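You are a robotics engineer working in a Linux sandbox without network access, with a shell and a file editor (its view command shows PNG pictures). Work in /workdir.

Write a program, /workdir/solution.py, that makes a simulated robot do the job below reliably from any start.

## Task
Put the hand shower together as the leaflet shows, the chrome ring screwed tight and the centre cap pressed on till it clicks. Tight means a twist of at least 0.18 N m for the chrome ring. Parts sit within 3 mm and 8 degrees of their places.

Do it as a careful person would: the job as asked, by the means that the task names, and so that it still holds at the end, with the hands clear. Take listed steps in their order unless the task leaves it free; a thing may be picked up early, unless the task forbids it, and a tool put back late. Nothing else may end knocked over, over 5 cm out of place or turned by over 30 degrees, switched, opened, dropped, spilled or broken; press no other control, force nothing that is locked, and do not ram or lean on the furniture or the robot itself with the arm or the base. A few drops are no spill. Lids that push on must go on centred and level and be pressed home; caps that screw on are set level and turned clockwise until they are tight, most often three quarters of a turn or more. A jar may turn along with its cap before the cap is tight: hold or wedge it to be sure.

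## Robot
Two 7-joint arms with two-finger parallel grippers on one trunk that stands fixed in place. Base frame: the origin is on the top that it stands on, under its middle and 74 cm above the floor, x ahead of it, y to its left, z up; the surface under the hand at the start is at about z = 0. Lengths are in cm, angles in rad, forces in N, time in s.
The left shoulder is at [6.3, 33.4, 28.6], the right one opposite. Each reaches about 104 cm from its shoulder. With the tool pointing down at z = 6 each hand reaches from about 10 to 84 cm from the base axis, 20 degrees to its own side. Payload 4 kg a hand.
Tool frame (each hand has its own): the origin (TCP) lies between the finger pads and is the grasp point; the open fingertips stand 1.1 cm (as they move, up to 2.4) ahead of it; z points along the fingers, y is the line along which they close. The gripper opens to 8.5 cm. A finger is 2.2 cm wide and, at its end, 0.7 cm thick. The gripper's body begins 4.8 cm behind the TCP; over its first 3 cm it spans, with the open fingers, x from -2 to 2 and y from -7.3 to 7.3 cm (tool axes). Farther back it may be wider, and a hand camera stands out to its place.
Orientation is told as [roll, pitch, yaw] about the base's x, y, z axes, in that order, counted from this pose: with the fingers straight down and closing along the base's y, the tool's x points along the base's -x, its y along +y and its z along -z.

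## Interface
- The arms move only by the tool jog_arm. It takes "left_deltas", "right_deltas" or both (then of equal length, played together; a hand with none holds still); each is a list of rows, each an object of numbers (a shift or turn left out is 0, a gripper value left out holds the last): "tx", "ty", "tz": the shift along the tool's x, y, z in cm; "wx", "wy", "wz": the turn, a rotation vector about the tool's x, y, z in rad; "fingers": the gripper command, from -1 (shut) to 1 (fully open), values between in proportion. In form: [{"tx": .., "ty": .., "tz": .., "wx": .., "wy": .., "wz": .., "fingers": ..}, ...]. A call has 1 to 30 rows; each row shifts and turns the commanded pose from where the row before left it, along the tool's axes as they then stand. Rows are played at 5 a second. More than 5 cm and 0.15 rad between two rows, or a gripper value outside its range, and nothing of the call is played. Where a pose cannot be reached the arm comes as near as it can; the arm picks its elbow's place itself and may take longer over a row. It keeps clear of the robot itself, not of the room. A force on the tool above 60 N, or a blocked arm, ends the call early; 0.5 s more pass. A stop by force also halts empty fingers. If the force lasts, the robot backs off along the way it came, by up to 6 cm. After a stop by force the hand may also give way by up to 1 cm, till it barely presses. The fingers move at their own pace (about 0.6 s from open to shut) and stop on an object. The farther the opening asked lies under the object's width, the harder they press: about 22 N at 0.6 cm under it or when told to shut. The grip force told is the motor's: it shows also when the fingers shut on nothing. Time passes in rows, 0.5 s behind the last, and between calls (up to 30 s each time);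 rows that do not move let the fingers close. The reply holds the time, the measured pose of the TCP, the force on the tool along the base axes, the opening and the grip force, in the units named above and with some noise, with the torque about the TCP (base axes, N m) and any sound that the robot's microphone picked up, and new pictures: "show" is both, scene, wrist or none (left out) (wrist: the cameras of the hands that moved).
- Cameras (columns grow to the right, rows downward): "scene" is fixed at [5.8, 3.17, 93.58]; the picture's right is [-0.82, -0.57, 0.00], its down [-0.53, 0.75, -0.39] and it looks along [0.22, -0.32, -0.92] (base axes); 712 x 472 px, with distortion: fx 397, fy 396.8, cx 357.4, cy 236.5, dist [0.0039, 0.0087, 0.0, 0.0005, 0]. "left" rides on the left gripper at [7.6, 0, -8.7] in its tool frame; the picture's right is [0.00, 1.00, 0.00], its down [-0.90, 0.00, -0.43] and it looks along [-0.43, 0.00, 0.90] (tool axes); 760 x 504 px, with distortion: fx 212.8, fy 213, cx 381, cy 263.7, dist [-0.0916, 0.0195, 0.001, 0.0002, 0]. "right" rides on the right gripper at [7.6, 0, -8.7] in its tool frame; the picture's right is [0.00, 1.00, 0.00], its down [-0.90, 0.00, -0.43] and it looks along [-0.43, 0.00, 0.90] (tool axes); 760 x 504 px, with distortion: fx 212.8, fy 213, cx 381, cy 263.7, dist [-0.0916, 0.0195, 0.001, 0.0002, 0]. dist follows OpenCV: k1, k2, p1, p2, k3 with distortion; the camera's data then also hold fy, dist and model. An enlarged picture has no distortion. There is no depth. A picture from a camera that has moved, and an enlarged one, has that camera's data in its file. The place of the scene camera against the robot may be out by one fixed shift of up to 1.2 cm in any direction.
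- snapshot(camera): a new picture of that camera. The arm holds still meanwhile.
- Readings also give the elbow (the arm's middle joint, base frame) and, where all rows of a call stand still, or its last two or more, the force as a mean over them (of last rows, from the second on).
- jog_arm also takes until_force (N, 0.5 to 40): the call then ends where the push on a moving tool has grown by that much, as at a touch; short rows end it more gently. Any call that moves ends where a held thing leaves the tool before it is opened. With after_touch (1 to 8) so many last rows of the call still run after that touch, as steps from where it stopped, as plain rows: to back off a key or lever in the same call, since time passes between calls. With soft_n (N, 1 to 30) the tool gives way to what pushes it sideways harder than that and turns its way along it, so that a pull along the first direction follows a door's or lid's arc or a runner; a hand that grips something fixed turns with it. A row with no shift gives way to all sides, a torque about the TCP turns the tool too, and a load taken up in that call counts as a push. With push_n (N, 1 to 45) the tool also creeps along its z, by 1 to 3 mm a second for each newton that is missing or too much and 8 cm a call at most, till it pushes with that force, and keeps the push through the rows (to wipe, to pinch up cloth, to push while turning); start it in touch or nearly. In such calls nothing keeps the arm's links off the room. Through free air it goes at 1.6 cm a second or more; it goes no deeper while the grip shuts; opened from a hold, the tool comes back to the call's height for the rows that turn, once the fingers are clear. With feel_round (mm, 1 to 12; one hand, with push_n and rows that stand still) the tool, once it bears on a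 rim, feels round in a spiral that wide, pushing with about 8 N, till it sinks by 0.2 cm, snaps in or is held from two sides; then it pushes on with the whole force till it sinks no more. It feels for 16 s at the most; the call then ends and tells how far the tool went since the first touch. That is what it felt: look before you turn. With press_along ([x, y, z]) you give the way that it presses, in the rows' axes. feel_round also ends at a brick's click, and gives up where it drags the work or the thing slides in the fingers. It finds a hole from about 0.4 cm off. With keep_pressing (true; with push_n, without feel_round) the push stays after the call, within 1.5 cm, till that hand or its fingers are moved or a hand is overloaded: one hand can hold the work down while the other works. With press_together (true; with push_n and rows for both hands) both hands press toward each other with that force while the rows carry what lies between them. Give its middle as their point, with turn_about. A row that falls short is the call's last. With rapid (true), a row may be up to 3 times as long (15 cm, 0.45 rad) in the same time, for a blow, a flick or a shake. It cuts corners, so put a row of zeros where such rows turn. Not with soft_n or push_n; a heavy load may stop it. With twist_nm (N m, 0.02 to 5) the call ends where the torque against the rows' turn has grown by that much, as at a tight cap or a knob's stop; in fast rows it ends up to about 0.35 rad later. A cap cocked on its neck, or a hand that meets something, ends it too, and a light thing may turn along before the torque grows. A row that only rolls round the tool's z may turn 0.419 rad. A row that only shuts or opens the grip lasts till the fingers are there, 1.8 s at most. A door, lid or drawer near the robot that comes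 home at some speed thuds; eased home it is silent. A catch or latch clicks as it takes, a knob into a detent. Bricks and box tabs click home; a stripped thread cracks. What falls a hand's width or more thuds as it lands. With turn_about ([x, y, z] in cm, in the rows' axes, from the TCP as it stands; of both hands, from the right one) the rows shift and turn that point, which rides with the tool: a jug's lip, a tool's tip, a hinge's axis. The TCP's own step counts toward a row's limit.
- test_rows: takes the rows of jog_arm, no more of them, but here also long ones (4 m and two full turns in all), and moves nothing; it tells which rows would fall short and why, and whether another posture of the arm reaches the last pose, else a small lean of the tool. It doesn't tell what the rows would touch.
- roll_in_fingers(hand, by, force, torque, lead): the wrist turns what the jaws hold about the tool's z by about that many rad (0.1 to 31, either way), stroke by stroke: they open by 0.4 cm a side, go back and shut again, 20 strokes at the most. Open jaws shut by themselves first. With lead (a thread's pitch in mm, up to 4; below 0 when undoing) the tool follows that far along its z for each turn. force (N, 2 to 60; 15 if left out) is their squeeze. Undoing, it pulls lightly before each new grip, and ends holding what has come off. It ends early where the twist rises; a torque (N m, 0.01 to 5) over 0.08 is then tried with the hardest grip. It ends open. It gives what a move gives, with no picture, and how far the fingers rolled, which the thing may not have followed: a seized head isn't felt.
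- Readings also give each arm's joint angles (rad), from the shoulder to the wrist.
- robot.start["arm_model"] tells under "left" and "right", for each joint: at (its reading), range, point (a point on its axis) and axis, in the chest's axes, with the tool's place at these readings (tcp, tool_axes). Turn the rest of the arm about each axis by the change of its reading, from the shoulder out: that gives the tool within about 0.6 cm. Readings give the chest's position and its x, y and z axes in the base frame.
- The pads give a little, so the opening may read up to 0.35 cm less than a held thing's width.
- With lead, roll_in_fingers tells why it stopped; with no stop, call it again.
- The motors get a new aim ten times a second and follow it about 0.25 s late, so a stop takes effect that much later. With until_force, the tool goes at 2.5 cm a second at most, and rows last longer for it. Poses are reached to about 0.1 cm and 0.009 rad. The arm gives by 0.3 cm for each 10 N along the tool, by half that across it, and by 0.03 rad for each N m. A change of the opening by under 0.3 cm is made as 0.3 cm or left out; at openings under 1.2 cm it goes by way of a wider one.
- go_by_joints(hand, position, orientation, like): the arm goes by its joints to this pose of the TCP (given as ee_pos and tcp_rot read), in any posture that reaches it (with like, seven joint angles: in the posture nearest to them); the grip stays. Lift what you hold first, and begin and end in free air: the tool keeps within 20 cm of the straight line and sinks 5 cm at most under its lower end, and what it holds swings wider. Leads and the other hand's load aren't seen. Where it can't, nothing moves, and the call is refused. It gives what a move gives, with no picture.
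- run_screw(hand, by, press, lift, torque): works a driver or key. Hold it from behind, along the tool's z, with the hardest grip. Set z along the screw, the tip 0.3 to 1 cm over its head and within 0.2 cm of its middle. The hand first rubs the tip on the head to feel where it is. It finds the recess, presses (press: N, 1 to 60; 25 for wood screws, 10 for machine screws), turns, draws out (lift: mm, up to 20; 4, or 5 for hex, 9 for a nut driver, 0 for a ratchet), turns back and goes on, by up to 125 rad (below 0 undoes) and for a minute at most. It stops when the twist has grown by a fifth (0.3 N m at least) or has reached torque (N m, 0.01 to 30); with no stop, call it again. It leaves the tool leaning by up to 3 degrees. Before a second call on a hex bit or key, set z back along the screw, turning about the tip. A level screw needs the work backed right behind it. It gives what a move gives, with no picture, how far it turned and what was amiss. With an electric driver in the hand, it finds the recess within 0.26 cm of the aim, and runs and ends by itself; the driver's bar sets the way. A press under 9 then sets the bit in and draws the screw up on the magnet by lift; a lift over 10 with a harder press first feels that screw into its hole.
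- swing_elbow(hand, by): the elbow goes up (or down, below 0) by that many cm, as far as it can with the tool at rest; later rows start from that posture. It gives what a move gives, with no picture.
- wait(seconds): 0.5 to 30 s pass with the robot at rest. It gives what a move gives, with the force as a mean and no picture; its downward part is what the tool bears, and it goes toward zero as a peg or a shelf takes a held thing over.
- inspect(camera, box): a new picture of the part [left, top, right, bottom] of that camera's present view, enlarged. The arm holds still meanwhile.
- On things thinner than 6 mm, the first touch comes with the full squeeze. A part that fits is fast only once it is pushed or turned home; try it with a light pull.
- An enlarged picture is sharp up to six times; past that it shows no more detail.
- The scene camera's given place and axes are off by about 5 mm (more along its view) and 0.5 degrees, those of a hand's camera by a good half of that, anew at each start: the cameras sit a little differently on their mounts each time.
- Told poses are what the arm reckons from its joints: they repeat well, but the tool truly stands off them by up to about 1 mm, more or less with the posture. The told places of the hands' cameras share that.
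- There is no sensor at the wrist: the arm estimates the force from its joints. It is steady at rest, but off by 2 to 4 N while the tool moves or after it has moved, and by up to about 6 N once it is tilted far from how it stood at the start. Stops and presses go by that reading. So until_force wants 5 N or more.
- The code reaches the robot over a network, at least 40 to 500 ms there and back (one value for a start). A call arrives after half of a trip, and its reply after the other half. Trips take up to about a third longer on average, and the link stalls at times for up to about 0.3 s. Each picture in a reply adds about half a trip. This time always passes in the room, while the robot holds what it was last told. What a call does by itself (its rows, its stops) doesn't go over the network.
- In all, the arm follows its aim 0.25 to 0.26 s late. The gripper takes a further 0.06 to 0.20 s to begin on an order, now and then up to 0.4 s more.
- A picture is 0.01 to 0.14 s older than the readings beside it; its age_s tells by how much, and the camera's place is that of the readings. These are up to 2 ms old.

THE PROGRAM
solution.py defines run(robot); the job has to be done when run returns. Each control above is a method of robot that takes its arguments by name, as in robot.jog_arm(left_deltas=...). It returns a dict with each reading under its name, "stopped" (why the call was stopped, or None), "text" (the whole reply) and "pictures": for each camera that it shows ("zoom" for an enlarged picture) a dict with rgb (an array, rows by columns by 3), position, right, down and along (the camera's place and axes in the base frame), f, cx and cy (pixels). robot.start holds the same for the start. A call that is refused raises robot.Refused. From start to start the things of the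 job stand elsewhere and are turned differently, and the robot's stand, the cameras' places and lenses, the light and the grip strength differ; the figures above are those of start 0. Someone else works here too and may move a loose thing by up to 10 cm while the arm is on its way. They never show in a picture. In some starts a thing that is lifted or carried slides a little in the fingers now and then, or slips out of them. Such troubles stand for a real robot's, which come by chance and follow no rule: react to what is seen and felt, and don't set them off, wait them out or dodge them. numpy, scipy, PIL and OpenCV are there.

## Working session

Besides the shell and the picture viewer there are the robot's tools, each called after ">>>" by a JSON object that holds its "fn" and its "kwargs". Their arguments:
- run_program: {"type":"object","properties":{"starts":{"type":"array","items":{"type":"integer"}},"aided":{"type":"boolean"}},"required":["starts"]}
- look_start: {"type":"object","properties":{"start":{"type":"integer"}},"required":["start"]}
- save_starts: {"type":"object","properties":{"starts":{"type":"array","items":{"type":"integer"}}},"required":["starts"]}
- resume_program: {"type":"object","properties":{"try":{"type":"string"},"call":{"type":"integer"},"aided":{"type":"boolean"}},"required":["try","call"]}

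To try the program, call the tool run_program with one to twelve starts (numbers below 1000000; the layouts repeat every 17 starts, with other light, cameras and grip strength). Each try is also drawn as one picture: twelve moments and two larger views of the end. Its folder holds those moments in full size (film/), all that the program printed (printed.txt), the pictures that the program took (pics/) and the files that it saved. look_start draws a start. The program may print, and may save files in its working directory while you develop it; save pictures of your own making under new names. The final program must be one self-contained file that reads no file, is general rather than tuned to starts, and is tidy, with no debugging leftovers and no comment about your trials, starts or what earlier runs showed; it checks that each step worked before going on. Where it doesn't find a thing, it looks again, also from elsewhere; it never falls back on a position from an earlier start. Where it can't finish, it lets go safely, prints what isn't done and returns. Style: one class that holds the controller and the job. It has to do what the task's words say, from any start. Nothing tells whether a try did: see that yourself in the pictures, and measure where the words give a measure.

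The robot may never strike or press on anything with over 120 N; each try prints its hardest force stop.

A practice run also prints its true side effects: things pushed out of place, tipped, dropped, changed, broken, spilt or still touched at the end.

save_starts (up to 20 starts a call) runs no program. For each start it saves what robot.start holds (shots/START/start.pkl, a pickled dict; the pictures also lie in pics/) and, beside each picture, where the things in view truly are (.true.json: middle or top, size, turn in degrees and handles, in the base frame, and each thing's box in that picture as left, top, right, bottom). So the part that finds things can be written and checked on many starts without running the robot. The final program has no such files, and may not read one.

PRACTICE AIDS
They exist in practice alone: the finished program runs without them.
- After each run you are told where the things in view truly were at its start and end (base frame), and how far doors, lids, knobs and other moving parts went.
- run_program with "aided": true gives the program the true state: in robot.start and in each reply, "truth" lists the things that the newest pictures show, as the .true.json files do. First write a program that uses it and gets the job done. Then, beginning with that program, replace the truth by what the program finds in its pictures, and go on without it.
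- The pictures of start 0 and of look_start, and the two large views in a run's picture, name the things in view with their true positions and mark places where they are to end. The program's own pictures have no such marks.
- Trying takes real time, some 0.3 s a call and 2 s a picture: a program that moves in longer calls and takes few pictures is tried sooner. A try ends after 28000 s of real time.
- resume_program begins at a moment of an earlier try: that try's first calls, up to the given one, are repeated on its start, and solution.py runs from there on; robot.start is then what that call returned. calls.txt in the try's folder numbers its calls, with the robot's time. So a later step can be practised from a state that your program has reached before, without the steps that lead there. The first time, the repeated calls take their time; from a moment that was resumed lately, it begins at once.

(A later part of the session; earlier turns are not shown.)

```bash
cd /workdir && sed -n 400,760p main.py
```

```text
        pixels = self.project(view, points).astype(np.float32)
        return cv2.remap(image, pixels[..., 0], pixels[..., 1], cv2.INTER_LINEAR, borderMode=border)

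    def from_above(self, view, image, middle, half, cell, border=cv2.BORDER_REPLICATE):
        """The level plane through `middle` as a map with rows along x, and the points of that map."""
        steps = np.arange(-round(half / cell), round(half / cell) + 1) * cell
        points = (grid(steps, steps, [0]) + middle[:3]).reshape(len(steps), len(steps), 3)
        blur = 0.4 * cell * view.focal[0] / length(middle[:3] - view.position)
        return self.sample(view, cv2.GaussianBlur(image, None, max(blur, 0.7)), points, border), points

    @staticmethod
    def tones(view):
        return np.log(view.rgb.astype(np.float32) + 12)

    @staticmethod
    def colours(view):
        """Masks of the colours that tell the parts, the leaflet and the table apart."""
        rgb = cv2.GaussianBlur(view.rgb.astype(np.float32), None, 1.0) + 4
        light, red, yellow = np.log(rgb.mean(-1)), np.log(rgb[..., 0] / rgb[..., 1]), np.log(rgb[..., 1] / rgb[..., 2])
        return {'wood': (red > 0.1) & (yellow > 0.05) & (red + yellow > 0.28) & (light > 3.2),
                'white': (abs(red) + abs(yellow) < 0.24) & (light > 4.75),
                'dark': (red + yellow < 0.28) & (light < 4.9) | (light < 3.2),
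                'blue': (red < -0.08) & (yellow < -0.08),
                'green': (red < -0.1) & (yellow > 0.08),
                'red': (red - yellow > 0.35) & (light > 3.2)}

    def shoot(self, hand, box):
        """An enlarged picture, with the tool's position and axes at that moment."""
        view = self.view(self.robot.inspect(camera=hand, box=[int(side) for side in box])['pictures']['zoom'])
        axes = view.axes @ self.mount[hand][1].T
        view.tool = view.position - axes @ self.mount[hand][0], axes
        return self.corrected(view, self.camera_error.get(hand, np.zeros(6)))

    def close_up(self, hand, point, radius):
        """An enlarged picture of all that lies within the radius of a point."""
        position, axes = self.measured(hand)
        camera = self.view(self.robot.start['pictures'][hand])
        camera.position, camera.axes = position + axes @ self.mount[hand][0], axes @ self.mount[hand][1]
        pixels = self.project(camera, point[:3] + radius * unit(np.arange(12) * np.pi / 6))
        size = np.array(camera.rgb.shape[1::-1])
        half = np.minimum(np.maximum(np.ptp(pixels, axis=0) / 2 + 4, size / 12), size / 2)
        middle = np.clip((pixels.max(0) + pixels.min(0)) / 2, half, size - half)
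        return self.shoot(hand, [*middle - half, *middle + half])

    @staticmethod
    def rim_points(view, part, middle):
        """Points on a part's round edges from the middle of its top, and the way across each edge."""
        points, normals, sight = [], [], view.position - middle[:3]
        for radius, depth in part.rims:
            across = unit(np.linspace(0, 2 * np.pi, int(40 + 25 * radius), endpoint=False))
            if depth > 0.5:
                across = across[across @ unit(bearing(sight)) > 0.3]
            spread = part.bulge * abs(across @ sight - radius) / sight[2] * (1 if radius >= part.radius else -1)
            points.append((radius + spread[:, None]) * across - [0, 0, depth])
            normals.append(across)
        return np.concatenate(points), np.concatenate(normals)

    def edge_field(self, view, image, middle, half, cell):
        """A map of the level plane: the doubled direction of its edges as numbers of a size up to 1, and its points."""
        flat, points = self.from_above(view, image, middle, half, cell)
        slope_x, slope_y = np.gradient(cv2.GaussianBlur(flat, None, 1.0), axis=(0, 1))
        field = ((slope_x + 1j * slope_y) ** 2).sum(2)
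        return field / (abs(field) + (0.016 + 0.2 * cell) ** 2), points

    def likeness(self, view, image, part, middle, search, cell):
        """For the points around `middle`: how much the edges there run like the part's rims (up to 1)."""
        offsets, normals = self.rim_points(view, part, middle)
        offsets = self.unproject(view, self.project(view, middle + offsets), middle[2]) - middle
        ways = np.exp(2j * bearing(normals))
        if part.name == WHEEL and cell > 0.1:  # from afar its vanes show better than its hub
            offsets, ways = np.concatenate([offsets, 0.95 * normals, 1.25 * normals]), np.concatenate([ways, -ways, -ways])
        margin = int(abs(offsets).max() / cell) + 2
        field, points = self.edge_field(view, image, middle, search + margin * cell, cell)
        stencil = np.zeros((2 * margin + 1,) * 2, np.complex64)
        np.add.at(stencil, tuple(np.rint(offsets[:, :2] / cell).astype(int).T + margin), ways)
        score = sum(cv2.matchTemplate(np.float32(half(field)), np.float32(half(stencil)), cv2.TM_CCORR)
                    for half in (np.real, np.imag))
        return score / len(offsets), points[margin:-margin, margin:-margin]

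    def match(self, view, image, part, guess, search):
        """Where within `search` of the guess the part fits best, and how well."""
        cell = max(0.02, (search + part.radius) / 130, 0.7 * length(guess - view.position) / view.focal[0])
        score, points = self.likeness(view, image, part, guess, search, min(cell, 0.1))
        return points[np.unravel_index(score.argmax(), score.shape)], score.max()

    def refine(self, view, image, part, middle):
        """Fits the part's rims to the edges next to them."""
        image = cv2.GaussianBlur(image, None, 1.0)
        pixel = length(middle - view.position) / view.focal[0]
        offsets, normals = self.rim_points(view, part, middle)
        for window in (0.06 + 1.5 * pixel, 0.03 + 1.5 * pixel):
            steps = np.linspace(-window, window, 41)
            lines = (middle + offsets)[:, None] + normals[:, None] * steps[:, None]
            slope = length(np.gradient(cv2.GaussianBlur(self.sample(view, image, lines), (9, 1), 0), axis=1))
            peak, strength = slope.argmax(1), slope.max(1) * pixel / (steps[1] - steps[0])
            weight = np.minimum(strength / 0.04, 1) * (peak > 2) * (peak < 38)
            edges = self.project(view, lines[np.arange(len(lines)), peak])

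            flat = self.unproject(view, edges, middle[2] + offsets[:, 2])[:, :2]
            fit = least_squares(lambda centre: weight * (length(flat - centre) - length(offsets[:, :2])),
                                middle[:2], loss='soft_l1', f_scale=pixel / 2)
            middle = np.append(fit.x, middle[2])
        return middle

    def marks_turn(self, view, image, part, middle):
        """Which way the part's spots point, and how much they stand out."""
        turns = np.radians(np.arange(360.0))
        contrast, scale = np.zeros(360), view.focal[0] / length(middle - view.position)
        for distance, count, size in part.marks:
            soft = cv2.GaussianBlur(image, None, max(0.5 * size * scale, 0.5))
            circle = self.sample(view, soft, middle + distance * unit(turns[None]))[0]
            odd = (circle - np.median(circle, 0)) @ ([1, 0, -0.6] if part.name == WHEEL else [-1 / 3] * 3)
            for spot in range(count):
                contrast += np.roll(odd, -round(360 * spot / count)) / count / len(part.marks)
        return turns[contrast.argmax()], contrast.max()

    def measure(self, view, part, guess, search, least=0.45):
        """The place of a part near the guess and at its height, or None if it fits worse than `least`."""
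        image = self.tones(view)
        middle, score = self.match(view, image, part, guess[:3], search)
        if score < least:
            return None
        middle = self.refine(view, image, part, middle)
        turn, contrast = self.marks_turn(view, image, part, middle) if part.marks else (guess[3], 1)
        if part.name == DISC:
            hole = self.measure(view, HOLE, np.append(middle + HOLE_OFFSET * unit(turn), 0), 0.5)
            turn = turn if hole is None else bearing(hole[:3] - middle)
        return np.append(middle, guess[3] + wrap(turn - guess[3], part.period)) if contrast > 0.08 else None

    def on_or_off_rack(self, view, part, guess, search):
        """The guess at the height that fits the picture best."""
        if part.name not in (SEAL, PLATE):
            return guess
        tries = [self.unproject(view, self.project(view, guess[:3]), part.height + z) for z in (RACK_TOP, 0)]
        on, off = (self.match(view, self.tones(view), part, point, search)[1] for point in tries)
        return np.append(tries[int(off > on + 0.03)], guess[3])

    def shows_colour(self, view, part, place):
        """The share of a part's top that has its colour."""
        points = place[:3] + part.radius * np.linspace(0.3, 0.9, 8)[:, None, None] * unit(np.arange(48) * np.pi / 24)
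        return self.sample(view, np.float32(self.colours(view)[part.colour]), points).mean() if part.colour else 1

    def hidden_by_leaflet(self, view, points):
        sight = points[..., None, :] + (view.position - points[..., None, :]) * np.linspace(0, 1, 30)[:, None]
        return self.room_distance(sight).min(-1) < 0.5

    def candidates(self, view, part, least, count=3):
        """Spots on the table that look like a part in shape and colour, best first."""
        cell, height = 0.125, part.height + RACK_TOP * (part.name in (SEAL, PLATE))
        middle = self.unproject(view, np.array(view.rgb.shape[1::-1]) / 2, height)
        search = 0.9 * length(middle - view.position)
        score, points = self.likeness(view, self.tones(view), part, middle, search, cell)
        if part.colour:
            mask = self.sample(view, np.float32(self.colours(view)[part.colour]), points, cv2.BORDER_CONSTANT)
            size = int(1.6 * part.radius / cell) | 1
            score += 0.4 * np.minimum(2 * cv2.blur(mask, (size, size)), 1) - 0.4
        found = []
        for _ in range(5 * count):
            point = points[np.unravel_index(score.argmax(), score.shape)]
            if score.max() < least or len(found) == count:
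                break
            score[length(points - point) < 2] = 0
            taken = [length(point[:2] - place[:2]) < PARTS[known].radius for known, place in self.place.items()]
            if not any(taken) and not self.hidden_by_leaflet(view, point):
                found.append(np.append(point, 0))
        return found

    def shaft_turn(self, view, head):
        """The handle's turn, from its shaft: a band of lengthwise edges with wood on both sides. None if there is none."""
        cell, reach, turns = 0.125, 20, np.radians(np.arange(0, 360, 0.5))
        field, points = self.edge_field(view, self.tones(view), np.array([*head[:2], 1.25]), reach, cell)
        wood = self.sample(view, np.float32(self.colours(view)['wood']), points)

        def band(image, *aside):
            offsets = grid(-np.arange(5, 17.5, 0.5), np.linspace(*aside, 9)) @ [1, 1j] * np.exp(1j * turns)[:, None]
            return image[tuple(np.rint((half(offsets) + reach) / cell).astype(int) for half in (np.real, np.imag))].mean(1)

        edges = -(band(field, -1.3, 1.3) * np.exp(-2j * turns)).real
        score = edges * (1 - band(wood, -1.3, 1.3)) * np.sqrt(0.2 + band(wood, -3.2, -1.3) * band(wood, 1.3, 3.2))
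        return turns[score.argmax()] if score.max() > 0.15 else None

    def scan(self, hand, names, least):
        """Looks for parts in what the hand's camera sees from where it is."""
        view = self.shoot(hand, CLEAR_VIEW)
        for name in names:
            part = self.top if name == HANDLE else PARTS[name]
            for guess in self.candidates(view, part, least - 0.42):
                close = self.close_up(hand, guess, part.radius + 2)
                place = self.measure(close, part, self.on_or_off_rack(close, part, guess, 1.5), 1.5, least)
                if place is not None and self.shows_colour(close, part, place) > 0.15:
                    self.place[name] = place
                    break
        if HANDLE in names and HANDLE in self.place:
            head = self.place.pop(HANDLE)
            turn = self.shaft_turn(self.shoot(self.overlook(head), CLEAR_VIEW), head)
            if turn is not None:
                self.place[HANDLE] = np.array([*head[:2], PARTS[HANDLE].height, turn])

    def overlook(self, spot, distance=38):
        """Brings a free hand's camera to look at a spot on the table, and returns that hand."""
        choices = []
        for hand in [hand for hand in SIDE if not self.held[hand]]:
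            poses = np.pad(grid(np.arange(12) * np.pi / 6, (0, 0.3, 0.6)), ((0, 0), (3, 0)))
            axes = tool_axes(poses)
            poses[:, :3] = [*spot[:2], 0] - axes @ (self.mount[hand][0] + distance * np.array([-0.09, 0, 1]))
            poses = self.unwound(hand, poses)
            cost = risk(self.clearance(hand, poses, OPEN) - 1) + 5 * poses[:, 4] + self.random.random(len(poses))
            cost += 0.03 * length((poses - self.aim[hand])[:, :3]) + 0.5 * abs(poses[:, 3] - self.aim[hand][3])
            choices.append((cost.min(), hand, poses[cost.argmin()]))
        _, hand, pose = min(choices, key=lambda choice: choice[0])
        self.travel(hand, pose)
        if self.state[hand + '_width'] < OPEN - 0.5:
            self.set_fingers(hand, OPEN)
        return hand

    def find(self, names, near=()):
        """Looks for parts around the spots `near`, then all over the table, twice."""
        for name in names:
            self.place.pop(name, None)
        spots = [spot for spot in SURVEY_SPOTS if np.append(spot, 0) @ unit(self.wall[1]) < self.wall[0] - 12]
        for least, spot in [(least, spot) for least in (0.74, 0.6) for spot in (*near, *spots)]:
            missing = [name for name in names if name not in self.place]
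            if missing:
                self.scan(self.overlook(spot), missing, least)
        if not all(name in self.place for name in names):
            raise RuntimeError('not found: ' + ', '.join(name for name in names if name not in self.place))

    def map_room(self, views):
        """Finds the leaflet and the wall, both as pale against the wooden table."""
        cell, reach, levels = 0.5, 110, (0, 3, 6, 9, 12)
        maps = []
        for view in views:
            masks = self.colours(view)
            image = np.float32(np.dstack([masks['white'], masks['wood'], ~masks['wood']]))
            maps.append([self.from_above(view, image, np.array([0, 0, z]), reach, cell, cv2.BORDER_CONSTANT)[0]
                         for z in levels])
        maps = np.array(maps)

        def contrast(level, pale, wood, layer=0):
            a, b = (np.rint((np.clip(p[..., :2], -reach, reach) + reach) / cell).astype(int) for p in (pale, wood))
            return (maps[:, level, a[..., 0], a[..., 1], layer] * maps[:, level, b[..., 0], b[..., 1], 1]).sum(0).mean(-1)

        def leaflet_score(poses, gap):
            foot, back, side = poses[:, None] * [1, 1, 0], unit(poses[:, 2:]), unit(poses[:, 2:] + np.pi / 2)
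            bottom = foot + np.linspace(-1, 1, 14)[:, None] * (LEAFLET_HALF_WIDTH - gap) * side
            score = 4 * contrast(0, bottom + gap * back, bottom - gap * back)
            outward = np.array([[1], [-1]]) * side
            for level, z in list(enumerate(levels))[1:]:
                edge = foot + z / np.tan(LEAFLET_SLOPE) * back + LEAFLET_HALF_WIDTH * outward
                score += contrast(level, edge - gap * outward, edge + gap * outward)
            return score / 8

        poses = grid(np.arange(20, 80, 2.0), np.arange(-50, 51, 2.0), np.arange(-2.1, 2.11, 0.1))
        best = poses[leaflet_score(poses, 2.5).argmax()]
        poses = best + grid(np.arange(-3, 3.1, 0.3), np.arange(-3, 3.1, 0.3), np.arange(-0.12, 0.121, 0.02))
        score = leaflet_score(poses, 1.5) + leaflet_score(poses, 0.6)
        x, y, away = poses[score.argmax()]
        self.leaflet = np.array([x, y, 0]), away

        walls = grid(np.arange(30, 110, 0.5), away + np.arange(-0.2, 0.21, 0.01))
        back, side = unit(walls[:, 1:]), unit(walls[:, 1:] + np.pi / 2)
        behind = walls[:, 0] - back[:, 0] @ self.leaflet[0] - LEAFLET_HALF_WIDTH * abs(np.sin(walls[:, 1] - away))
        room = walls[:, 0] - np.max([back[:, 0] @ shoulder for shoulder in self.shoulder.values()], 0)
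        possible = (behind > LEAFLET_DEPTH - 1) & (behind < LEAFLET_DEPTH + 12) & (room > 10)
        line = walls[:, :1, None] * back + np.arange(-100, 101, 2.0)[:, None] * side
        edge = sum(contrast(0, line + gap * back, line - gap * back, 2) for gap in (0.5, 1.5, 4)) / 3
        self.wall = walls[(2 * possible + edge - 0.001 * behind - 0.002 * np.minimum(room, 20)).argmax()]
        return score.max()

    def survey(self):
        """Finds the leaflet, the wall and all parts."""
        views = [self.view(picture) for picture in self.robot.start['pictures'].values()]
        self.map_room(views)
        for hand in SIDE:
            self.cross(hand, raised(self.aim[hand], max(35 - self.aim[hand][2], 0.1)))
            views.append(self.view(self.robot.snapshot(camera=hand)['pictures'][hand]))
        self.map_room(views)
        self.find(SEARCH_ORDER)
        self.rack = [self.place[name][:2] for name in (SEAL, PLATE) if self.place[name][2] > RACK_TOP]

    def calibrate(self, hand):
        """Finds how the hand's camera truly sits, from pictures of one large part from several sides."""
        def stations(name):
            back, height, turn = np.array([(*stand, turn) for turn in np.arange(-2.4, 2.5, 0.6)
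                                           for stand in ((0, 4), (7.6, 9), (3, 18))]).T
            heading = bearing(self.place[name][:3] - self.shoulder[hand]) + turn
            poses = np.column_stack([self.place[name][:3] - back[:, None] * unit(heading), heading, 0 * heading])
            poses[:, 2] = np.maximum(poses[:, 2] + height, 5.5)
            free = (self.clearance(hand, poses, OPEN) > 1).reshape(-1, 3).all(1)
            poses = poses.reshape(-1, 3, 5)[free]
            return poses[np.linspace(0, len(poses) - 1, 3).astype(int)] if len(poses) else poses

        targets = {name: stations(name) for name in (DISC, CHAMBER, PLATE)}
        name = max(targets, key=lambda name: np.ptp(targets[name][..., 3]) if len(targets[name]) else -1)
        poses = [pose for index, group in enumerate(targets[name]) for pose in group[::1 if index % 2 else -1]]
        self.camera_error[hand], sightings = np.zeros(6), []
        for pose in poses:
            self.travel(hand, pose)
            view = self.close_up(hand, self.place[name], 3.8)
            place = self.measure(view, PARTS[name], self.place[name], 1.4)
            if place is not None:
                sightings.append((view, self.project(view, place[:3])))
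        self.lift(hand, 3)

        def misfit(values):
            points = [self.unproject(self.corrected(view, values), pixel, self.place[name][2]) for view, pixel in sightings]
            return np.append((np.array(points)[:, :2] - values[6:]) / 0.03, values[:6] / ([0.3] * 3 + [0.005] * 3))

        if len(sightings) < max(len(poses) - 1, 3):
            self.find([name], [self.place[name]])
            raise RuntimeError(f'the {name} left the view of the {hand} camera')
        fit = least_squares(misfit, np.append(np.zeros(6), self.place[name][:2]))
        self.place[name][:2] = fit.x[6:]
        if abs(fit.fun).max() > 5:
            raise RuntimeError(f'the pictures of the {hand} camera do not agree')
        self.camera_error[hand] = fit.x[:6]
        return fit

    # ------------------------------------------------------- choosing how to hold

    @staticmethod
    def grips(name, along=(7.5, 9.5, 11.5)):
        """All ways to take a part; the handle is taken that far along its shaft."""
        part = PARTS[name]
        headings = {HANDLE: np.arange(2) * np.pi, WHEEL: (np.arange(8) + 0.5) * np.pi / 4}
        offsets = {HANDLE: along, SEAL: (-2.6, 2.6)}
        heading, lean, offset = grid(headings.get(name, np.arange(24) * np.pi / 12), np.arange(-3, 6) * 0.15,
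                                     offsets.get(name, [0])).T
        cos, sin = np.cos(lean), np.sin(lean)
        ahead = offset * np.cos(heading) * (name == HANDLE) - sin
        up = part.height - part.bite - 1.1 * abs(sin)
        return np.column_stack([ahead * cos + up * sin, offset * (name == SEAL),
                                ahead * sin - up * cos + fingertip(part.width), heading, lean])

    @staticmethod
    def seats(name, handle):
        """The places on the head where a part may end."""
        part = PARTS[name]
        x, y, _ = handle[:3] + (name == STRAINER) * HOLE_OFFSET * unit(handle[3])
        return grid([x], [y], [part.seat + part.height], handle[3] + np.arange(0, 2 * np.pi - 0.01, part.period))

    def looking_down(self, hand, poses, head):
        """The poses raised and shifted so that the camera is right over the head."""
        poses = raised(poses, HOVER)
        poses[..., :2] = (head[:3] - tool_axes(poses) @ self.mount[hand][0])[..., :2]
        return poses

    def effort(self, hand, name, places, grips, head=None):
        """How awkward each of the places is in each of the grips; with `head`, the places are seats on it."""
        poses = self.unwound(hand, holding(places[:, None], grips).reshape(-1, 5))
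        needed = [poses, raised(poses, HOVER)] + ([] if head is None else [self.looking_down(hand, poses, head)])
        skip = (name,) if head is None else (name, HANDLE)
        cost = risk(np.min([self.clearance(hand, each, PARTS[name].width + FINGER_PLAY, skip) for each in needed], 0))
        cost += 0.2 * abs(poses[:, 3] - bearing(poses[:, :3] - self.shoulder[hand]))
        if head is not None:
            cost += 200 * (abs(poses[:, 4]) > 0.16) + 200 * (name == STRAINER) * abs(np.sin(poses[:, 3] - head[3]))
        return cost.reshape(len(places), len(grips))

    def plan(self, name, goals, head=None):
        """The cost, hand, grip and goal of the best way to bring a part to one of the goals."""
        choices, place = [], self.place[name]
```

```bash
cd /workdir && sed -n 760,1120p main.py
```

```text
        choices, place = [], self.place[name]
        for hand in SIDE:
            grips = self.grips(name)
            cost = self.effort(hand, name, place[None], grips)[0] + 0.02 * length(place[:3] - self.aim[hand][:3])
            cost += (20 if name in (SEAL, PLATE) else 10) * abs(grips[:, 4]) + 2 * (grips[:, 4] != 0)
            cost += (name == HANDLE) * (length(grips[:, :3]) - 7.5) / 2
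            best = np.argsort(cost + 200 * (head is not None) * (abs(grips[:, 4]) > 0.16))[:24]
            cost = cost[best] + self.effort(hand, name, goals, grips[best], head) + 0.02 * length(goals - place)[:, None]
            goal, grip = np.unravel_index(cost.argmin(), cost.shape)
            choices.append((cost.min(), hand, grips[best[grip]], goals[goal]))
        return min(choices, key=lambda choice: choice[0])

    def screw_plan(self, handle):
        """The cost, the turning hand, its first and last pose in a stroke, and the other hand's grip on the shaft."""
        choices, grips = [], self.grips(HANDLE, (11, 13.5, 16))
        upright = next(grip for grip in self.grips(RING) if not grip[3:].any())
        for hand, holder in OTHER.items():
            turns = bearing(handle[:3] - self.shoulder[hand]) + np.linspace(2.7, -2.7, 19)
            sweep = holding(grid(handle[:1], handle[1:2], [PARTS[RING].seat + PARTS[RING].height], turns), upright)
            holds = self.body(holder, self.unwound(holder, holding(handle, grips)), 3)
            room = np.min([np.minimum(self.apart(self.body(hand, poses, 7.4), holds),
                                      self.clearance(hand, poses, 7.4, (HANDLE, RING))[:, None])
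                           for poses in (sweep, raised(sweep, HOVER))], 0)
            hold_cost = self.effort(holder, HANDLE, handle[None], grips)[0] + 2 * abs(grips[:, 4])
            for count in (4, 7, 10):
                cost = risk(np.array([room[first:first + count + 1].min(0) for first in range(19 - count)]) - 0.5)
                cost += hold_cost + 10 / count
                first, grip = np.unravel_index(cost.argmin(), cost.shape)
                choices.append((cost.min(), hand, sweep[[first, first + count]], grips[grip]))
        return min(choices, key=lambda choice: choice[0])

    def work_cost(self, handle):
        """How awkward the job is with the handle at this place."""
        seats, grips = self.seats(STRAINER, handle), self.grips(STRAINER)
        upright = grips[~grips[:, 3:].any(1)]
        return self.screw_plan(handle)[0] + min(self.effort(hand, STRAINER, seats, upright, handle).min() for hand in SIDE)

    def free_places(self, name, count):
        """Places on the table that are clear of everything and in easy reach of both arms, best first."""
        turns = np.arange(12) * np.pi / 6
        places = grid(np.arange(20, 58, 4), np.arange(-24, 25, 4), [PARTS[name].height], turns[:12 if name == HANDLE else 1])
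        outlines, others = np.array([self.outline(name, place) for place in places]), self.obstacles((name,))
        free = (length(outlines[:, :, None, :2] - others[:, :2]) - others[:, 2] - outlines[..., 2:3]).min((1, 2))
        free = np.minimum(free, self.room_distance(outlines[..., :3] * [1, 1, 0] + [0, 0, 8]).min(1) - 5)
        reach = np.array([length(places[:, :2] - shoulder[:2]) for shoulder in self.shoulder.values()])
        near = self.place[name] if name in self.place else self.place[HANDLE]
        cost = risk(free / 2 - 1) + (((reach - 47) / 15) ** 4).sum(0) + 0.02 * length((places - near)[:, :2])
        best = places[np.argsort(cost)[:count]]
        return best if name == HANDLE else np.array([place + [0, 0, 0, turn] for place in best for turn in turns])

    # ---------------------------------------------------------------- handling

    def sight(self, hand, name, place, search, least):
        """The place of a part that should lie right under the hand."""
        part = PARTS[name]
        view = self.close_up(hand, place, part.radius + search + 0.2)
        seen = self.measure(view, part, self.on_or_off_rack(view, part, place, search), search, least)
        if seen is None or abs(seen[3] - place[3]) > 0.25:
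            raise RuntimeError(f'the {name} is no longer where it was seen')
        return seen

    def take(self, hand, name, grip):
        """Goes to a part, looks at it on the way down and shuts the fingers on it."""
        part = PARTS[name]
        pose = self.unwound(hand, holding(self.place[name], grip))
        self.travel(hand, raised(pose, HOVER), [pose])
        self.set_fingers(hand, part.width + FINGER_PLAY * (1 + (name == HANDLE)))
        place = self.place.pop(name)
        if name != HANDLE:
            place = self.sight(hand, name, place, 1.4, 0.6)
            pose = self.unwound(hand, holding(place, grip))
        self.move(hand, raised(pose, HOVER), raised(pose, part.height - part.bite + 0.6))
        if name != HANDLE:
            self.sight(hand, name, place, 0.4, 0.45)
        if self.lower(hand, pose[2] + 0.1, 0.3) > pose[2] + 0.4:
            raise RuntimeError(f'the fingers met something on the way down to the {name}')
        self.settle(hand, pose, 0.06)
        width = self.set_fingers(hand, part.width - 0.6)
        if abs(width - part.width) > 0.3:
            raise RuntimeError(f'the fingers missed the {name}')
        position, axes = self.measured(hand)
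        offset = (place[:3] - position) @ axes
        self.place[name] = place
        self.held[hand] = SimpleNamespace(name=name, width=width, balls=[],
                                          grip=np.array([offset[0], grip[1], offset[2], *grip[3:]]))

    def pick_up(self, hand, name, grip):
        self.take(hand, name, grip)
        load, pose = self.held[hand], self.aim[hand]
        for x, y, radius, top in self.outline(name):
            middle = np.array([x, y, top - PARTS[name].height / 2])
            load.balls.append((*(middle - pose[:3]) @ tool_axes(pose), min(radius, 2.9)))
        del self.place[name]
        self.lift(hand, HOVER)

    def check_load(self, hand):
        load = self.held[hand]
        if load and (self.state[hand + '_width'] < load.width - 0.3 or 'left the tool' in (self.state['stopped'] or '')):
            self.held[hand] = None
            raise RuntimeError(f'the {load.name} slipped out of the fingers')

    def release(self, hand):
        load, self.held[hand] = self.held[hand], None
        self.set_fingers(hand, max(load.width + 0.7 + 2 * (load.name == HANDLE), 1.25))
        self.back_off(hand)

    def set_down(self, hand, goal):
        load = self.held[hand]
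        pose = self.unwound(hand, holding(goal, load.grip))
        self.travel(hand, raised(pose, HOVER), [pose])
        self.move(hand, raised(pose, 2))
        self.lower(hand, pose[2] - 0.3)
        self.place[load.name] = goal.copy()
        self.release(hand)

    def locate_head(self, hand):
        """Measures the head from right above. Returns that picture, or None if the handle had to be sought."""
        known = self.place[HANDLE]
        head = np.array([*known[:2], self.top.height, known[3]])
        view = self.close_up(hand, head, 3.9)
        head = hole = self.measure(view, self.top, head, 1.2)
        if head is not None and DISC not in self.done:
            part, height = (PARTS[STRAINER], 4.0) if STRAINER in self.done else (HOLE, head[2])
            hole = self.measure(view, part, np.array([*self.seats(STRAINER, head)[0, :2], height, 0]), 0.45)
            if hole is not None:
                known[3] += wrap(bearing(hole - head) - known[3])
        if hole is None:
            self.find([HANDLE], [known])
            return None
        known[:2] = head[:2]
        return view

    def approach_head(self, name, grip, hands):
        """Measures the head with the handiest hand. Returns that hand, its seat for the part, and the picture."""
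        for _ in range(3):
            head = self.place[HANDLE]
            seats = self.seats(name, head)
            cost = np.array([self.effort(hand, name, seats, grip[None], head)[:, 0] for hand in hands])
            cost += [0.3 * abs(self.unwound(hand, holding(seats, grip))[:, 3] - self.aim[hand][3])
                     + 0.03 * length(head[:3] - self.aim[hand][:3]) for hand in hands]
            if cost.min() > 60:
                raise RuntimeError('the head is out of reach')
            which, index = np.unravel_index(cost.argmin(), cost.shape)
            hand = hands[which]
            pose = self.unwound(hand, holding(seats[index], grip))
            self.travel(hand, self.looking_down(hand, pose, head), [raised(pose, HOVER), pose])
            view = self.locate_head(hand)
            if view:
                return hand, self.seats(name, self.place[HANDLE])[index], view
        raise RuntimeError('the head cannot be made out')

    def measure_load(self, hand):
        """Looks how the part sits in the fingers now."""
        load, (position, axes) = self.held[hand], self.measured(hand)
        expected = np.append(position + axes @ load.grip[:3], bearing(axes[:, 0]) - load.grip[3])
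        view = self.close_up(hand, expected, PARTS[load.name].radius + 0.8)
        seen = self.measure(view, PARTS[load.name], expected, 0.7)
        if seen is None:
            raise RuntimeError(f'the {load.name} has shifted in the fingers')
        axes = view.tool[1]
        load.grip[:4] = *(seen[:3] - view.tool[0]) @ axes, load.grip[3] + (load.name == DISC) * (expected[3] - seen[3])

    def put_on(self, hand):
        """Brings the load onto its seat and lets go of it there."""
        load = self.held[hand]
        name, part = load.name, PARTS[load.name]
        _, seat, _ = self.approach_head(name, load.grip, [hand])
        pose = self.unwound(hand, holding(seat, load.grip))
        self.move(hand, raised(pose, HOVER), raised(pose, POST_TOP + 0.6 - part.seat))
        self.measure_load(hand)
        pose = self.unwound(hand, holding(seat, load.grip))
        self.settle(hand, raised(pose, part.entry + 0.4 - part.seat))
        pose[2] += SEAL_DROP * (name == SEAL)
        high = self.lower(hand, pose[2] - 0.4 * (name != SEAL)) - pose[2]
        if high > 0.2 and name != SEAL:
            self.press(hand, [{}] * 3, push_n=8, feel_round=2, press_along=list(-tool_axes(pose)[2]))
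            high = self.aim[hand][2] - pose[2]
        if high > 0.25:
            raise RuntimeError(f'the {name} stops {high:.1f} cm above its seat')
        self.release(hand)

    def check_seated(self, name):
        """Looks from above whether the part lies at its seat. Returns a hand and its pose with the fingertips there."""
        grip = np.array([0, 0, fingertip(0), 0, 0])
        hand, seat, view = self.approach_head(CAP if name == CAP else SEAL, grip, list(SIDE))
        goal = self.seats(name, self.place[HANDLE])[0]
        seen = self.measure(view, PARTS[name], goal, 0.6)
        if seen is None or length((seen - goal)[:2]) > 0.25:
            raise RuntimeError(f'the {name} is not on its seat')
        return hand, self.unwound(hand, holding(seat, grip))

    def press_seal(self, hand, pose):
        """Feels with a fingertip on each side of the neck that the seal ring lies down on the shoulder."""
        pose[2] = SEAL_TOP + fingertip(5.35)
        self.set_fingers(hand, 5.35)
        self.move(hand, raised(pose, HOVER), raised(pose, 1.4))
        self.settle(hand, raised(pose, 1.4))
        high = self.lower(hand, pose[2] - 0.1) - pose[2]
        self.lift(hand, HOVER)
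        if high > 0.25:
            raise RuntimeError(f'the {SEAL} has not gone down over the neck')

    def press_cap(self, hand, pose):
        """Presses on the cap with shut fingers, harder and harder, till it clicks."""
        self.set_fingers(hand, 0)
        self.move(hand, raised(pose, HOVER), raised(pose, 0.8))
        self.settle(hand, raised(pose, 0.8), 0.08)
        self.lower(hand, pose[2] - 0.4)
        clicked = any(self.press(hand, [{}] * 8, push_n=force).get('heard') for force in (15, 25, 35, 45, 45))
        self.back_off(hand)
        if not clicked:
            raise RuntimeError(f'the {CAP} did not click')

    def screw_ring(self):
        """One hand holds the shaft; the other turns the ring clockwise, stroke by stroke, till it is tight."""
        self.find([HANDLE], [self.place[HANDLE]])
        _, hand, (first, last), hold = self.screw_plan(self.place[HANDLE])
        self.take(OTHER[hand], HANDLE, hold)
        self.travel(hand, raised(first, HOVER))
        self.set_fingers(hand, 7.4)
        ring = np.array([*first[:2], self.top.height, 0])
        ring = self.measure(self.close_up(hand, ring, 4.2), self.top, ring, 1.4)
        if ring is None:
            raise RuntimeError(f'the {RING} cannot be made out')
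        first[:2] = last[:2] = self.place[HANDLE][:2] = ring[:2]
        self.move(hand, raised(first, HOVER), raised(first, 2.5))
        self.lower(hand, first[2], 0.3)
        turned, sunk, stops = 0, 0, 0
        while stops < 2 and turned < 25:
            self.settle(hand, raised(first, -sunk), 0.06)
            self.set_fingers(hand, PARTS[RING].width - 0.8)
            start = self.measured(hand)[0][2]
            rows = [{'wz': 0.05}] * 8 if stops else [{'wz': 0.15}] * int((first[3] - last[3]) / 0.15)
            self.aim[hand] = (first + last) / 2
            stopped = self.press(hand, rows, push_n=6, twist_nm=TIGHT_NM)['stopped']
            turned, sunk = turned + first[3] - self.aim[hand][3], sunk + start - self.aim[hand][2]
            stops = stops + 1 if 'torque' in (stopped or '') else 0
            self.set_fingers(hand, 6.9)
        self.back_off(hand)
        self.release(OTHER[hand])
        if stops < 2:
            raise RuntimeError(f'the {RING} does not get tight')
        self.top.height -= THREAD_SINK

    # ----------------------------------------------------------------- the job

    def arrange_handle(self):
        """Moves the handle to a better place if the job cannot be done well where it lies."""
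        cost = self.work_cost(self.place[HANDLE])
        if cost < 8:
            return
        self.find([HANDLE], [self.place[HANDLE]])
        goals = self.free_places(HANDLE, 60)
        costs = np.array([self.work_cost(goal) for goal in goals])
        detour, hand, grip, goal = self.plan(HANDLE, goals[costs < costs.min() + 1.5])
        if costs.min() + detour / 4 + 3 < cost:
            self.pick_up(hand, HANDLE, grip)
            self.set_down(hand, goal)

    def bring(self, name):
        """Picks a part up and puts it on, by way of a handier spot on the table where that is needed."""
        cost, hand, grip, _ = self.plan(name, self.seats(name, self.place[HANDLE]), self.place[HANDLE])
        if cost > 12:
            detour, helper, first_grip, spot = self.plan(name, self.free_places(name, 5))
            if detour + 6 < cost:
                self.pick_up(helper, name, first_grip)
                self.set_down(helper, spot)
                cost, hand, grip, _ = self.plan(name, self.seats(name, self.place[HANDLE]), self.place[HANDLE])
        if cost > 100:
            raise RuntimeError(f'there is no room to take the {name}')
        self.pick_up(hand, name, grip)
        self.put_on(hand)

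    def fit(self, name):
        """One step of the leaflet."""
        if name not in self.done:
            self.bring(name)
            self.done.append(name)
            if name in (DISC, CHAMBER, PLATE, RING):
                self.top = on_top(PARTS[name], PARTS[name].seat + PARTS[name].height)
        hand, pose = self.check_seated(name)
        if name == SEAL:
            self.press_seal(hand, pose)
        if name == CAP:
            self.press_cap(hand, pose)
        if name == RING:
            self.screw_ring()

    def free_hands(self):
        """Gets both hands empty and off the work. A part that is carried is laid on the table."""
        for hand in SIDE:
            load, width = self.held[hand], self.state[hand + '_width']
            if load and (load.name in self.place or width < load.width - 0.3):
                self.held[hand] = None
            if not self.held[hand]:
                self.set_fingers(hand, max(width + 1, 1.25))
            if self.aim[hand][2] < 12:
                self.back_off(hand)
        for hand, load in self.held.items():
            if load:
                goals = self.free_places(load.name, 10)
                self.set_down(hand, goals[self.effort(hand, load.name, goals, load.grip[None]).argmin()])

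    def insist(self, step, *arguments):
        """Does a step. After a mishap it frees the hands, seeks what is lost and begins the step again."""
        for attempt in range(ATTEMPTS):
            try:
                if attempt:
                    spot = self.aim[self.active]
                    self.free_hands()
                    self.find([name for name in SEARCH_ORDER if name not in self.place and name not in self.done], [spot])
                return step(*arguments)
            except (RuntimeError, self.robot.Refused) as mishap:
                print(f'Mishap: {mishap}.')
        raise RuntimeError('too many mishaps in one step')

    def run(self):
        finished = 0
        try:
            self.insist(self.survey)
            for hand in SIDE:
                self.insist(self.calibrate, hand)
            self.insist(self.arrange_handle)
            for name in STEPS:
                self.insist(self.fit, name)
                finished += 1
        except RuntimeError as reason:
            print(f'Giving up: {reason}. Not done: {", ".join(STEPS[finished:])}.')
        self.free_hands()


def run(robot):
    ShowerAssembly(robot).run()
```

```bash
cd /workdir && cat dbg.py ed.py rep.py solution.py; ls; ls runs | tail -30
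```

```text
import sys,pickle,traceback,numpy as np,cv2
sys.path.insert(0,'/workdir')
import main
from main import *
np.set_printoptions(precision=2,suppress=True,linewidth=200)
OUT=None; ELB=[]
def print(*a):
    global OUT
    OUT=OUT or open('dbg.txt','w'); OUT.write(' '.join(map(str,a))+'\n'); OUT.flush()
def mp(*a):
    e=sys.exc_info()[1]
    print('PRINT',*a,'' if e is None else ' < '.join(f'{f.name}:{f.lineno}' for f in traceback.extract_tb(e.__traceback__)[::-1] if 'main' in f.filename))
    __import__('builtins').print(*[str(x)[:110] for x in a])
main.print=mp
class Spy:
    def __init__(s,robot): s._r=robot; s.T={}; s.n=0; s.start=robot.start; s.Refused=robot.Refused; s.t=0; s.note(robot.start); s.pics=0
    def note(s,r):
        for t in r.get('truth',None) or []: s.T[t['name']]=dict(t,at=s.n)
        s.t=r.get('time',s.t)
    def __getattr__(s,k):
        f=getattr(s._r,k)
        def g(**kw):
            r=f(**kw); s.n+=1; s.note(r); s.pics+=len(r.get('pictures') or {})
            if r.get('heard'): print(f'   [{s.n}] HEARD',r['heard'])
            if r.get('stopped') and 'as much as was asked' not in r['stopped']: print(f'   [{s.n}] STOPPED',r['stopped'][:170])
            return r
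        return g
class Dbg(ShowerAssembly):
    def __init__(s,robot):
        super().__init__(Spy(robot)); s.log=[]
    def tr(s,name):
        t=s.robot.T.get('shower handle' if name in(HANDLE,'side hole') else name)
        if t is None: return None
        c=np.array(t['centre'],float); a=np.radians(t['yaw'])
        if name in(HANDLE,'side hole'): return np.array([*(c-(8.05+1.35*(name!=HANDLE))*unit(a))[:2],3,a+np.pi]),t
        return np.array([*c[:2],t['foot_top_z'][1]-.2*(name==SEAL),a+np.pi*(name==DISC)]),t
    def cmp(s,name,p):
        q=s.tr(name)
        if q is None or p is None: return ''
        d=p-q[0]; d[3]=np.degrees(wrap(d[3],2*np.pi if name==HANDLE else PARTS[name].period)) if name==HANDLE or name in PARTS and PARTS[name].marks else 0
        return f'err {d} tilt {q[1]["tilt"]}'+(' (old)' if q[1]['at']<s.robot.n else '')
    def say(s,*a): print(f'[{s.robot.n} t{s.robot.t:.0f}]',*a)
    def shoot(s,hand,box):
        v=super().shoot(hand,box); v.n=s.robot.n; v.hand=hand
        s.log.append(dict(vars(v),rgb=cv2.imencode('.jpg',v.rgb,[1,97])[1],T=dict(s.robot.T),calls=[],by=sys._getframe(2).f_code.co_name+'/'+sys._getframe(1).f_code.co_name)); return v
    def match(s,*a):
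        r=super().match(*a); s.scores.append(round(float(r[1]),2)); return r
    scores=[]
    def measure(s,view,part,guess,search,*a):
        by=sys._getframe(1).f_code.co_name; name=part.name
        p=super().measure(view,part,guess,search,*a)
        if by!='measure':
            s.log[-1]['calls'].append((by,part,guess.copy(),search,a,p))
            if by!='calibrate' and not (by=='scan' and p is None and max(s.scores)<.5) or p is None and by!='scan': s.say('  ',by,name,s.scores,p,'moved %.2f'%length((p-guess)[:2]) if p is not None else guess,s.cmp(name,p))
            s.scores=[]
        return p
    def calibrate(s,hand):
        f=super().calibrate(hand); s.say('calibrated',hand,f.x[:3],f.x[3:6]*1000,'n',(len(f.fun)-6)//2,'max res %.3f'%(abs(f.fun[:-6]).max()*.03)); return f
    def find(s,names,near=()):
        s.say('find',list(names)); super().find(names,near)
        for n in names: s.say('  found',n,s.place[n],s.cmp(n,s.place[n]))
    def overlook(s,spot,*a):
        h=super().overlook(spot,*a); s.say(' overlook',spot,h,s.aim[h]); return h
    def jog(s,hand,rows,**o):
        r=super().jog(hand,rows,**o)
        if s.leaflet is not None:
            el=np.array(r[hand+'_elbow'],float); c=s.body(hand,s.aim[hand][None])[0][0]; m=c[-4]
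            ELB.append((hand,s.robot.n,s.aim[hand].copy(),el,m,np.array(r[hand+'_joint angles']),s.wall.copy(),s.measured(hand)[0]))
            if s.room_distance(el)<10 and length(el-s.last_el.get(hand,0))>1 or r['stopped'] and 'blocked' in r['stopped']: s.say('      elbow',hand,el,'model',m,'room %.1f'%s.room_distance(el),'aim',s.aim[hand],np.array(r[hand+'_joint angles'])); s.last_el[hand]=el
        return r
    last_el={}
    def map_room(s,v):
        r=super().map_room(v); s.say('room',r,s.leaflet,s.wall); return r
    def park(s,hand,k):
        super().park(hand,k); s.say(' parked',hand,s.aim[hand])
    def take(s,hand,name,grip):
        s.say('take',hand,name,grip); super().take(hand,name,grip); s.say(' took',s.held[hand].grip,s.held[hand].width,s.aim[hand],s.state[hand+'_ft_force'])
    def set_down(s,hand,goal):
        s.say('set_down',hand,goal); super().set_down(hand,goal)
    def measure_load(s,hand):
        g=s.held[hand].grip.copy(); super().measure_load(hand); s.say(' load change',s.held[hand].grip-g)
    def lower(s,hand,to,*a):
        z=super().lower(hand,to,*a); s.say('   lower to %.2f got %.2f'%(to,z),s.state[hand+'_ft_force'],'TOUCH' if s.state['stopped'] else ''); return z
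    def press(s,hand,rows,**o):
        r=super().press(hand,rows,**o); s.say('   press',o.get('push_n'),s.aim[hand],s.state[hand+'_ft_force'],s.state[hand+'_wrist_torque'],s.state[hand+'_width']); return r
    def free_hands(s):
        s.say('free_hands',{k:(t['centre'],t['tilt'],t['yaw']) for k,t in s.robot.T.items() if t['tilt']>3}); super().free_hands()
    def fit(s,name):
        s.say('=== fit',name); super().fit(name)
def go(robot,fn=None):
    global OUT
    OUT=None; ELB.clear(); d=Dbg(robot)
    try: (fn or Dbg.run)(d)
    except Exception as e: d.say(' < '.join(f'{f.name}:{f.lineno}' for f in traceback.extract_tb(e.__traceback__)[::-1] if 'main' in f.filename)); main.print('CRASH',repr(e))
    d.say('end; pictures',d.robot.pics)
    pickle.dump(d.log,open('log.pkl','wb')); pickle.dump(ELB,open('elb.pkl','wb'))
class Ed:
    def __init__(s,f='/workdir/main.py'): s.f=f; s.t=open(f).read()
    def rep(s,a,b):
        assert s.t.count(a)==1,(s.t.count(a),a)
        s.t=s.t.replace(a,b)
    def span(s,a,b,new):
        assert s.t.count(a)==1,(s.t.count(a),a)
        i=s.t.index(a); j=s.t.index(b,i) if b else len(s.t)
        s.t=s.t[:i]+new+s.t[j:]
    def save(s): open(s.f,'w').write(s.t); compile(s.t,s.f,'exec')
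import sys,glob,re
for d in sorted(glob.glob(f'/workdir/runs/{sys.argv[1]}_*'),key=lambda d:int(d.split('start')[1])):
    L=open(d+'/dbg.txt').read().split('\n'); print('---',d.split('/')[-1],L[-2])
    for i,l in enumerate(L):
        show='PRINT' in l or 'elbow' in l or ('free_hands' in l and '{}' not in l)
        m=re.search(r'load change \[(.*)\]',l)
        if m and max(abs(float(x)) for x in m.group(1).split())>.2: show=True; l=L[i-1]+' | '+l
        m=re.search(r'measure_load.*tilt (\d+)',l)
        if m and int(m.group(1))>2: show=True
        if show: print(re.sub(r'\s+',' ',l)[:230])
import sys; sys.path.insert(0,'/workdir')
from dbg import *
def canon(s,hand,pose):
    c=s.body(hand,pose[None])[0][0]; el,wr=c[-4],c[-8]; up=(el-s.shoulder[hand])/UPPER_ARM; fo=(wr-el)/FOREARM; az=bearing(wr-s.shoulder[hand]); sd=SIDE[hand]
    return [-sd*az,np.arcsin(up@unit(az)),0,np.arccos(up@fo),0,np.arccos(fo@tool_axes(pose)[:,2]),-sd*(pose[3]-az)]
def fix(s,hand):
    q=np.array(s.state[hand+'_joint angles']); like=canon(s,hand,s.aim[hand]); t=s.robot.t
    try:
        r=s.robot.go_by_joints(hand=hand,position=s.state[hand+'_ee_pos'],orientation=s.state[hand+'_tcp_rot'],like=[float(x) for x in like]); s.state.update(r)
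        s.say('fix',hand,q,'like',np.array(like),'got',np.array(r[hand+'_joint angles']),'dt %.1f'%(s.robot.t-t),s.measured(hand)[0]-s.aim[hand][:3],r['text'][:300])
    except s.robot.Refused as e: s.say('refused',q,np.array(like),e)
def exp(s):
    s.map_room([s.view(p) for p in s.robot.start['pictures'].values()]); s.find(SEARCH_ORDER)
    h='left'
    s.travel(h,np.array([40,10,20,-2.5,0])); fix(s,h)
    s.move(h,np.array([40,10,20,1.5,0])); fix(s,h)
    s.move(h,np.array([30,5,9,-2,0])); fix(s,h)
    s.move(h,np.array([36,30,34,0,0]),np.array([36,30,34,-2.5,0]),np.array([10,63,34,1,0]),np.array([36,30,34,2,0])); fix(s,h)
    s.move(h,np.array([40,10,20,1,0.6])); fix(s,h)
    s.calibrate(h)
    p=s.place[SEAL]; pose=np.array([p[0],p[1],1.1+fingertip(5.7)-.3,-1.57,0])
    s.travel(h,raised(pose,7)); s.set_fingers(h,7.2); p=s.sight(h,SEAL,p,1.4,.6); pose[:2]=p[:2]
    s.move(h,raised(pose,7),raised(pose,1.2)); s.lower(h,pose[2]); s.settle(h,pose)
    for w in (6.0,5.6,5.25,4.9):
        s.set_fingers(h,w); s.say('fingers',w,s.state[h+'_width'],s.state[h+'_finger_force']); s.close_up(h,p,4.5)
        s.lift(h,2); s.close_up(h,p+[0,0,1,0],5); s.say(s.tr(SEAL)); s.move(h,pose)
    s.set_fingers(h,7); s.lift(h,5)
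def run(robot): go(robot,exp)
__pycache__
an1.py
an2.py
cal5.npy
dbg.py
dev0.py
dev1.py
dev2.py
dev3.py
e1.py
ed.py
lay.py
main.py
main_old1.py
main_old2.py
main_v1.py
mont.py
pics
rep.py
runs
shots
solution.py
start0
t_cand.py
t_close.py
t_meas.py
t_plan.py
t_rect.py
t_room.py
t_tmp.py
t_wall.py
t_wide.py
v
025_start21
025_start22
025_start23
025_start24
025_start25
025_start26
025_start27
025_start28
026_start14
027_start1
027_start14
027_start5
028_start5
029_start14
029_start2
029_start5
029_start7
030_start0
030_start10
030_start11
030_start12
030_start13
030_start15
030_start16
030_start3
030_start4
030_start6
030_start8
030_start9
031_start4
```

```bash
cd /workdir && cp solution.py exp031.py && cp main.py main_v2.py && cp main.py solution.py
```

```text
(no output)
```

>>> {"fn": "run_program", "kwargs": {"starts": [3]}}

```text
start 3: the program ran to its end; ended at 555 s after 378 calls; force stops 0; side effects: none; picture: runs/032_start3/film.png
truly, at the start (base frame, cm): shower handle middle [18.8, -14.8, 3.4], turned 86.0 degrees; seal ring middle [21.2, 15.6, 1.3], turned -45.0 degrees; inlet strainer middle [37.0, 7.3, 0.8], turned -176.0 degrees; diverter disc middle [9.5, 20.7, 0.5], turned -116.0 degrees; pulse wheel middle [34.2, 26.4, 0.5], turned -62.0 degrees; spray chamber middle [46.4, -17.3, 0.7], turned 147.0 degrees; nozzle plate middle [26.9, 9.9, 1.4], turned -45.0 degrees; chrome ring middle [60.0, -28.6, 1.8], turned 90.0 degrees; centre cap middle [39.9, -20.0, 0.6], turned 173.0 degrees; leaflet middle [59.4, 10.5, 13.3], turned -46.0 degrees
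truly, at the end (base frame, cm): shower handle middle [25.0, -6.9, 3.4], turned 144.0 degrees; seal ring middle [31.5, -11.6, 2.2], turned -76.0 degrees; diverter disc middle [31.5, -11.6, 3.5], turned 144.0 degrees; pulse wheel middle [31.5, -11.6, 4.5], turned -80.0 degrees; spray chamber middle [31.5, -11.6, 4.7], turned 145.0 degrees; nozzle plate middle [31.5, -11.6, 5.6], turned -29.0 degrees; chrome ring middle [31.5, -11.6, 4.6], turned 100.0 degrees; centre cap middle [39.9, -20.0, 0.6], turned 173.0 degrees; leaflet middle [59.4, 10.5, 13.3], turned -46.0 degrees
Mishap: the spray chamber left the view of the right camera.
Mishap: the spray chamber left the view of the right camera.
Mishap: the spray chamber left the view of the right camera.
Mishap: the seal ring has not gone down over the neck.
Mishap: the nozzle plate is no longer where it was seen.
Mishap: the left hand did not get where it was sent (it fell short).
Mishap: the left hand did not get where it was sent (it fell short).
Mishap: the left hand did not get where it was sent (it fell short).
Mishap: the left hand did not get where it was sent (it fell short).
Giving up: too many mishaps in one step. Not done: chrome ring, centre cap.
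```

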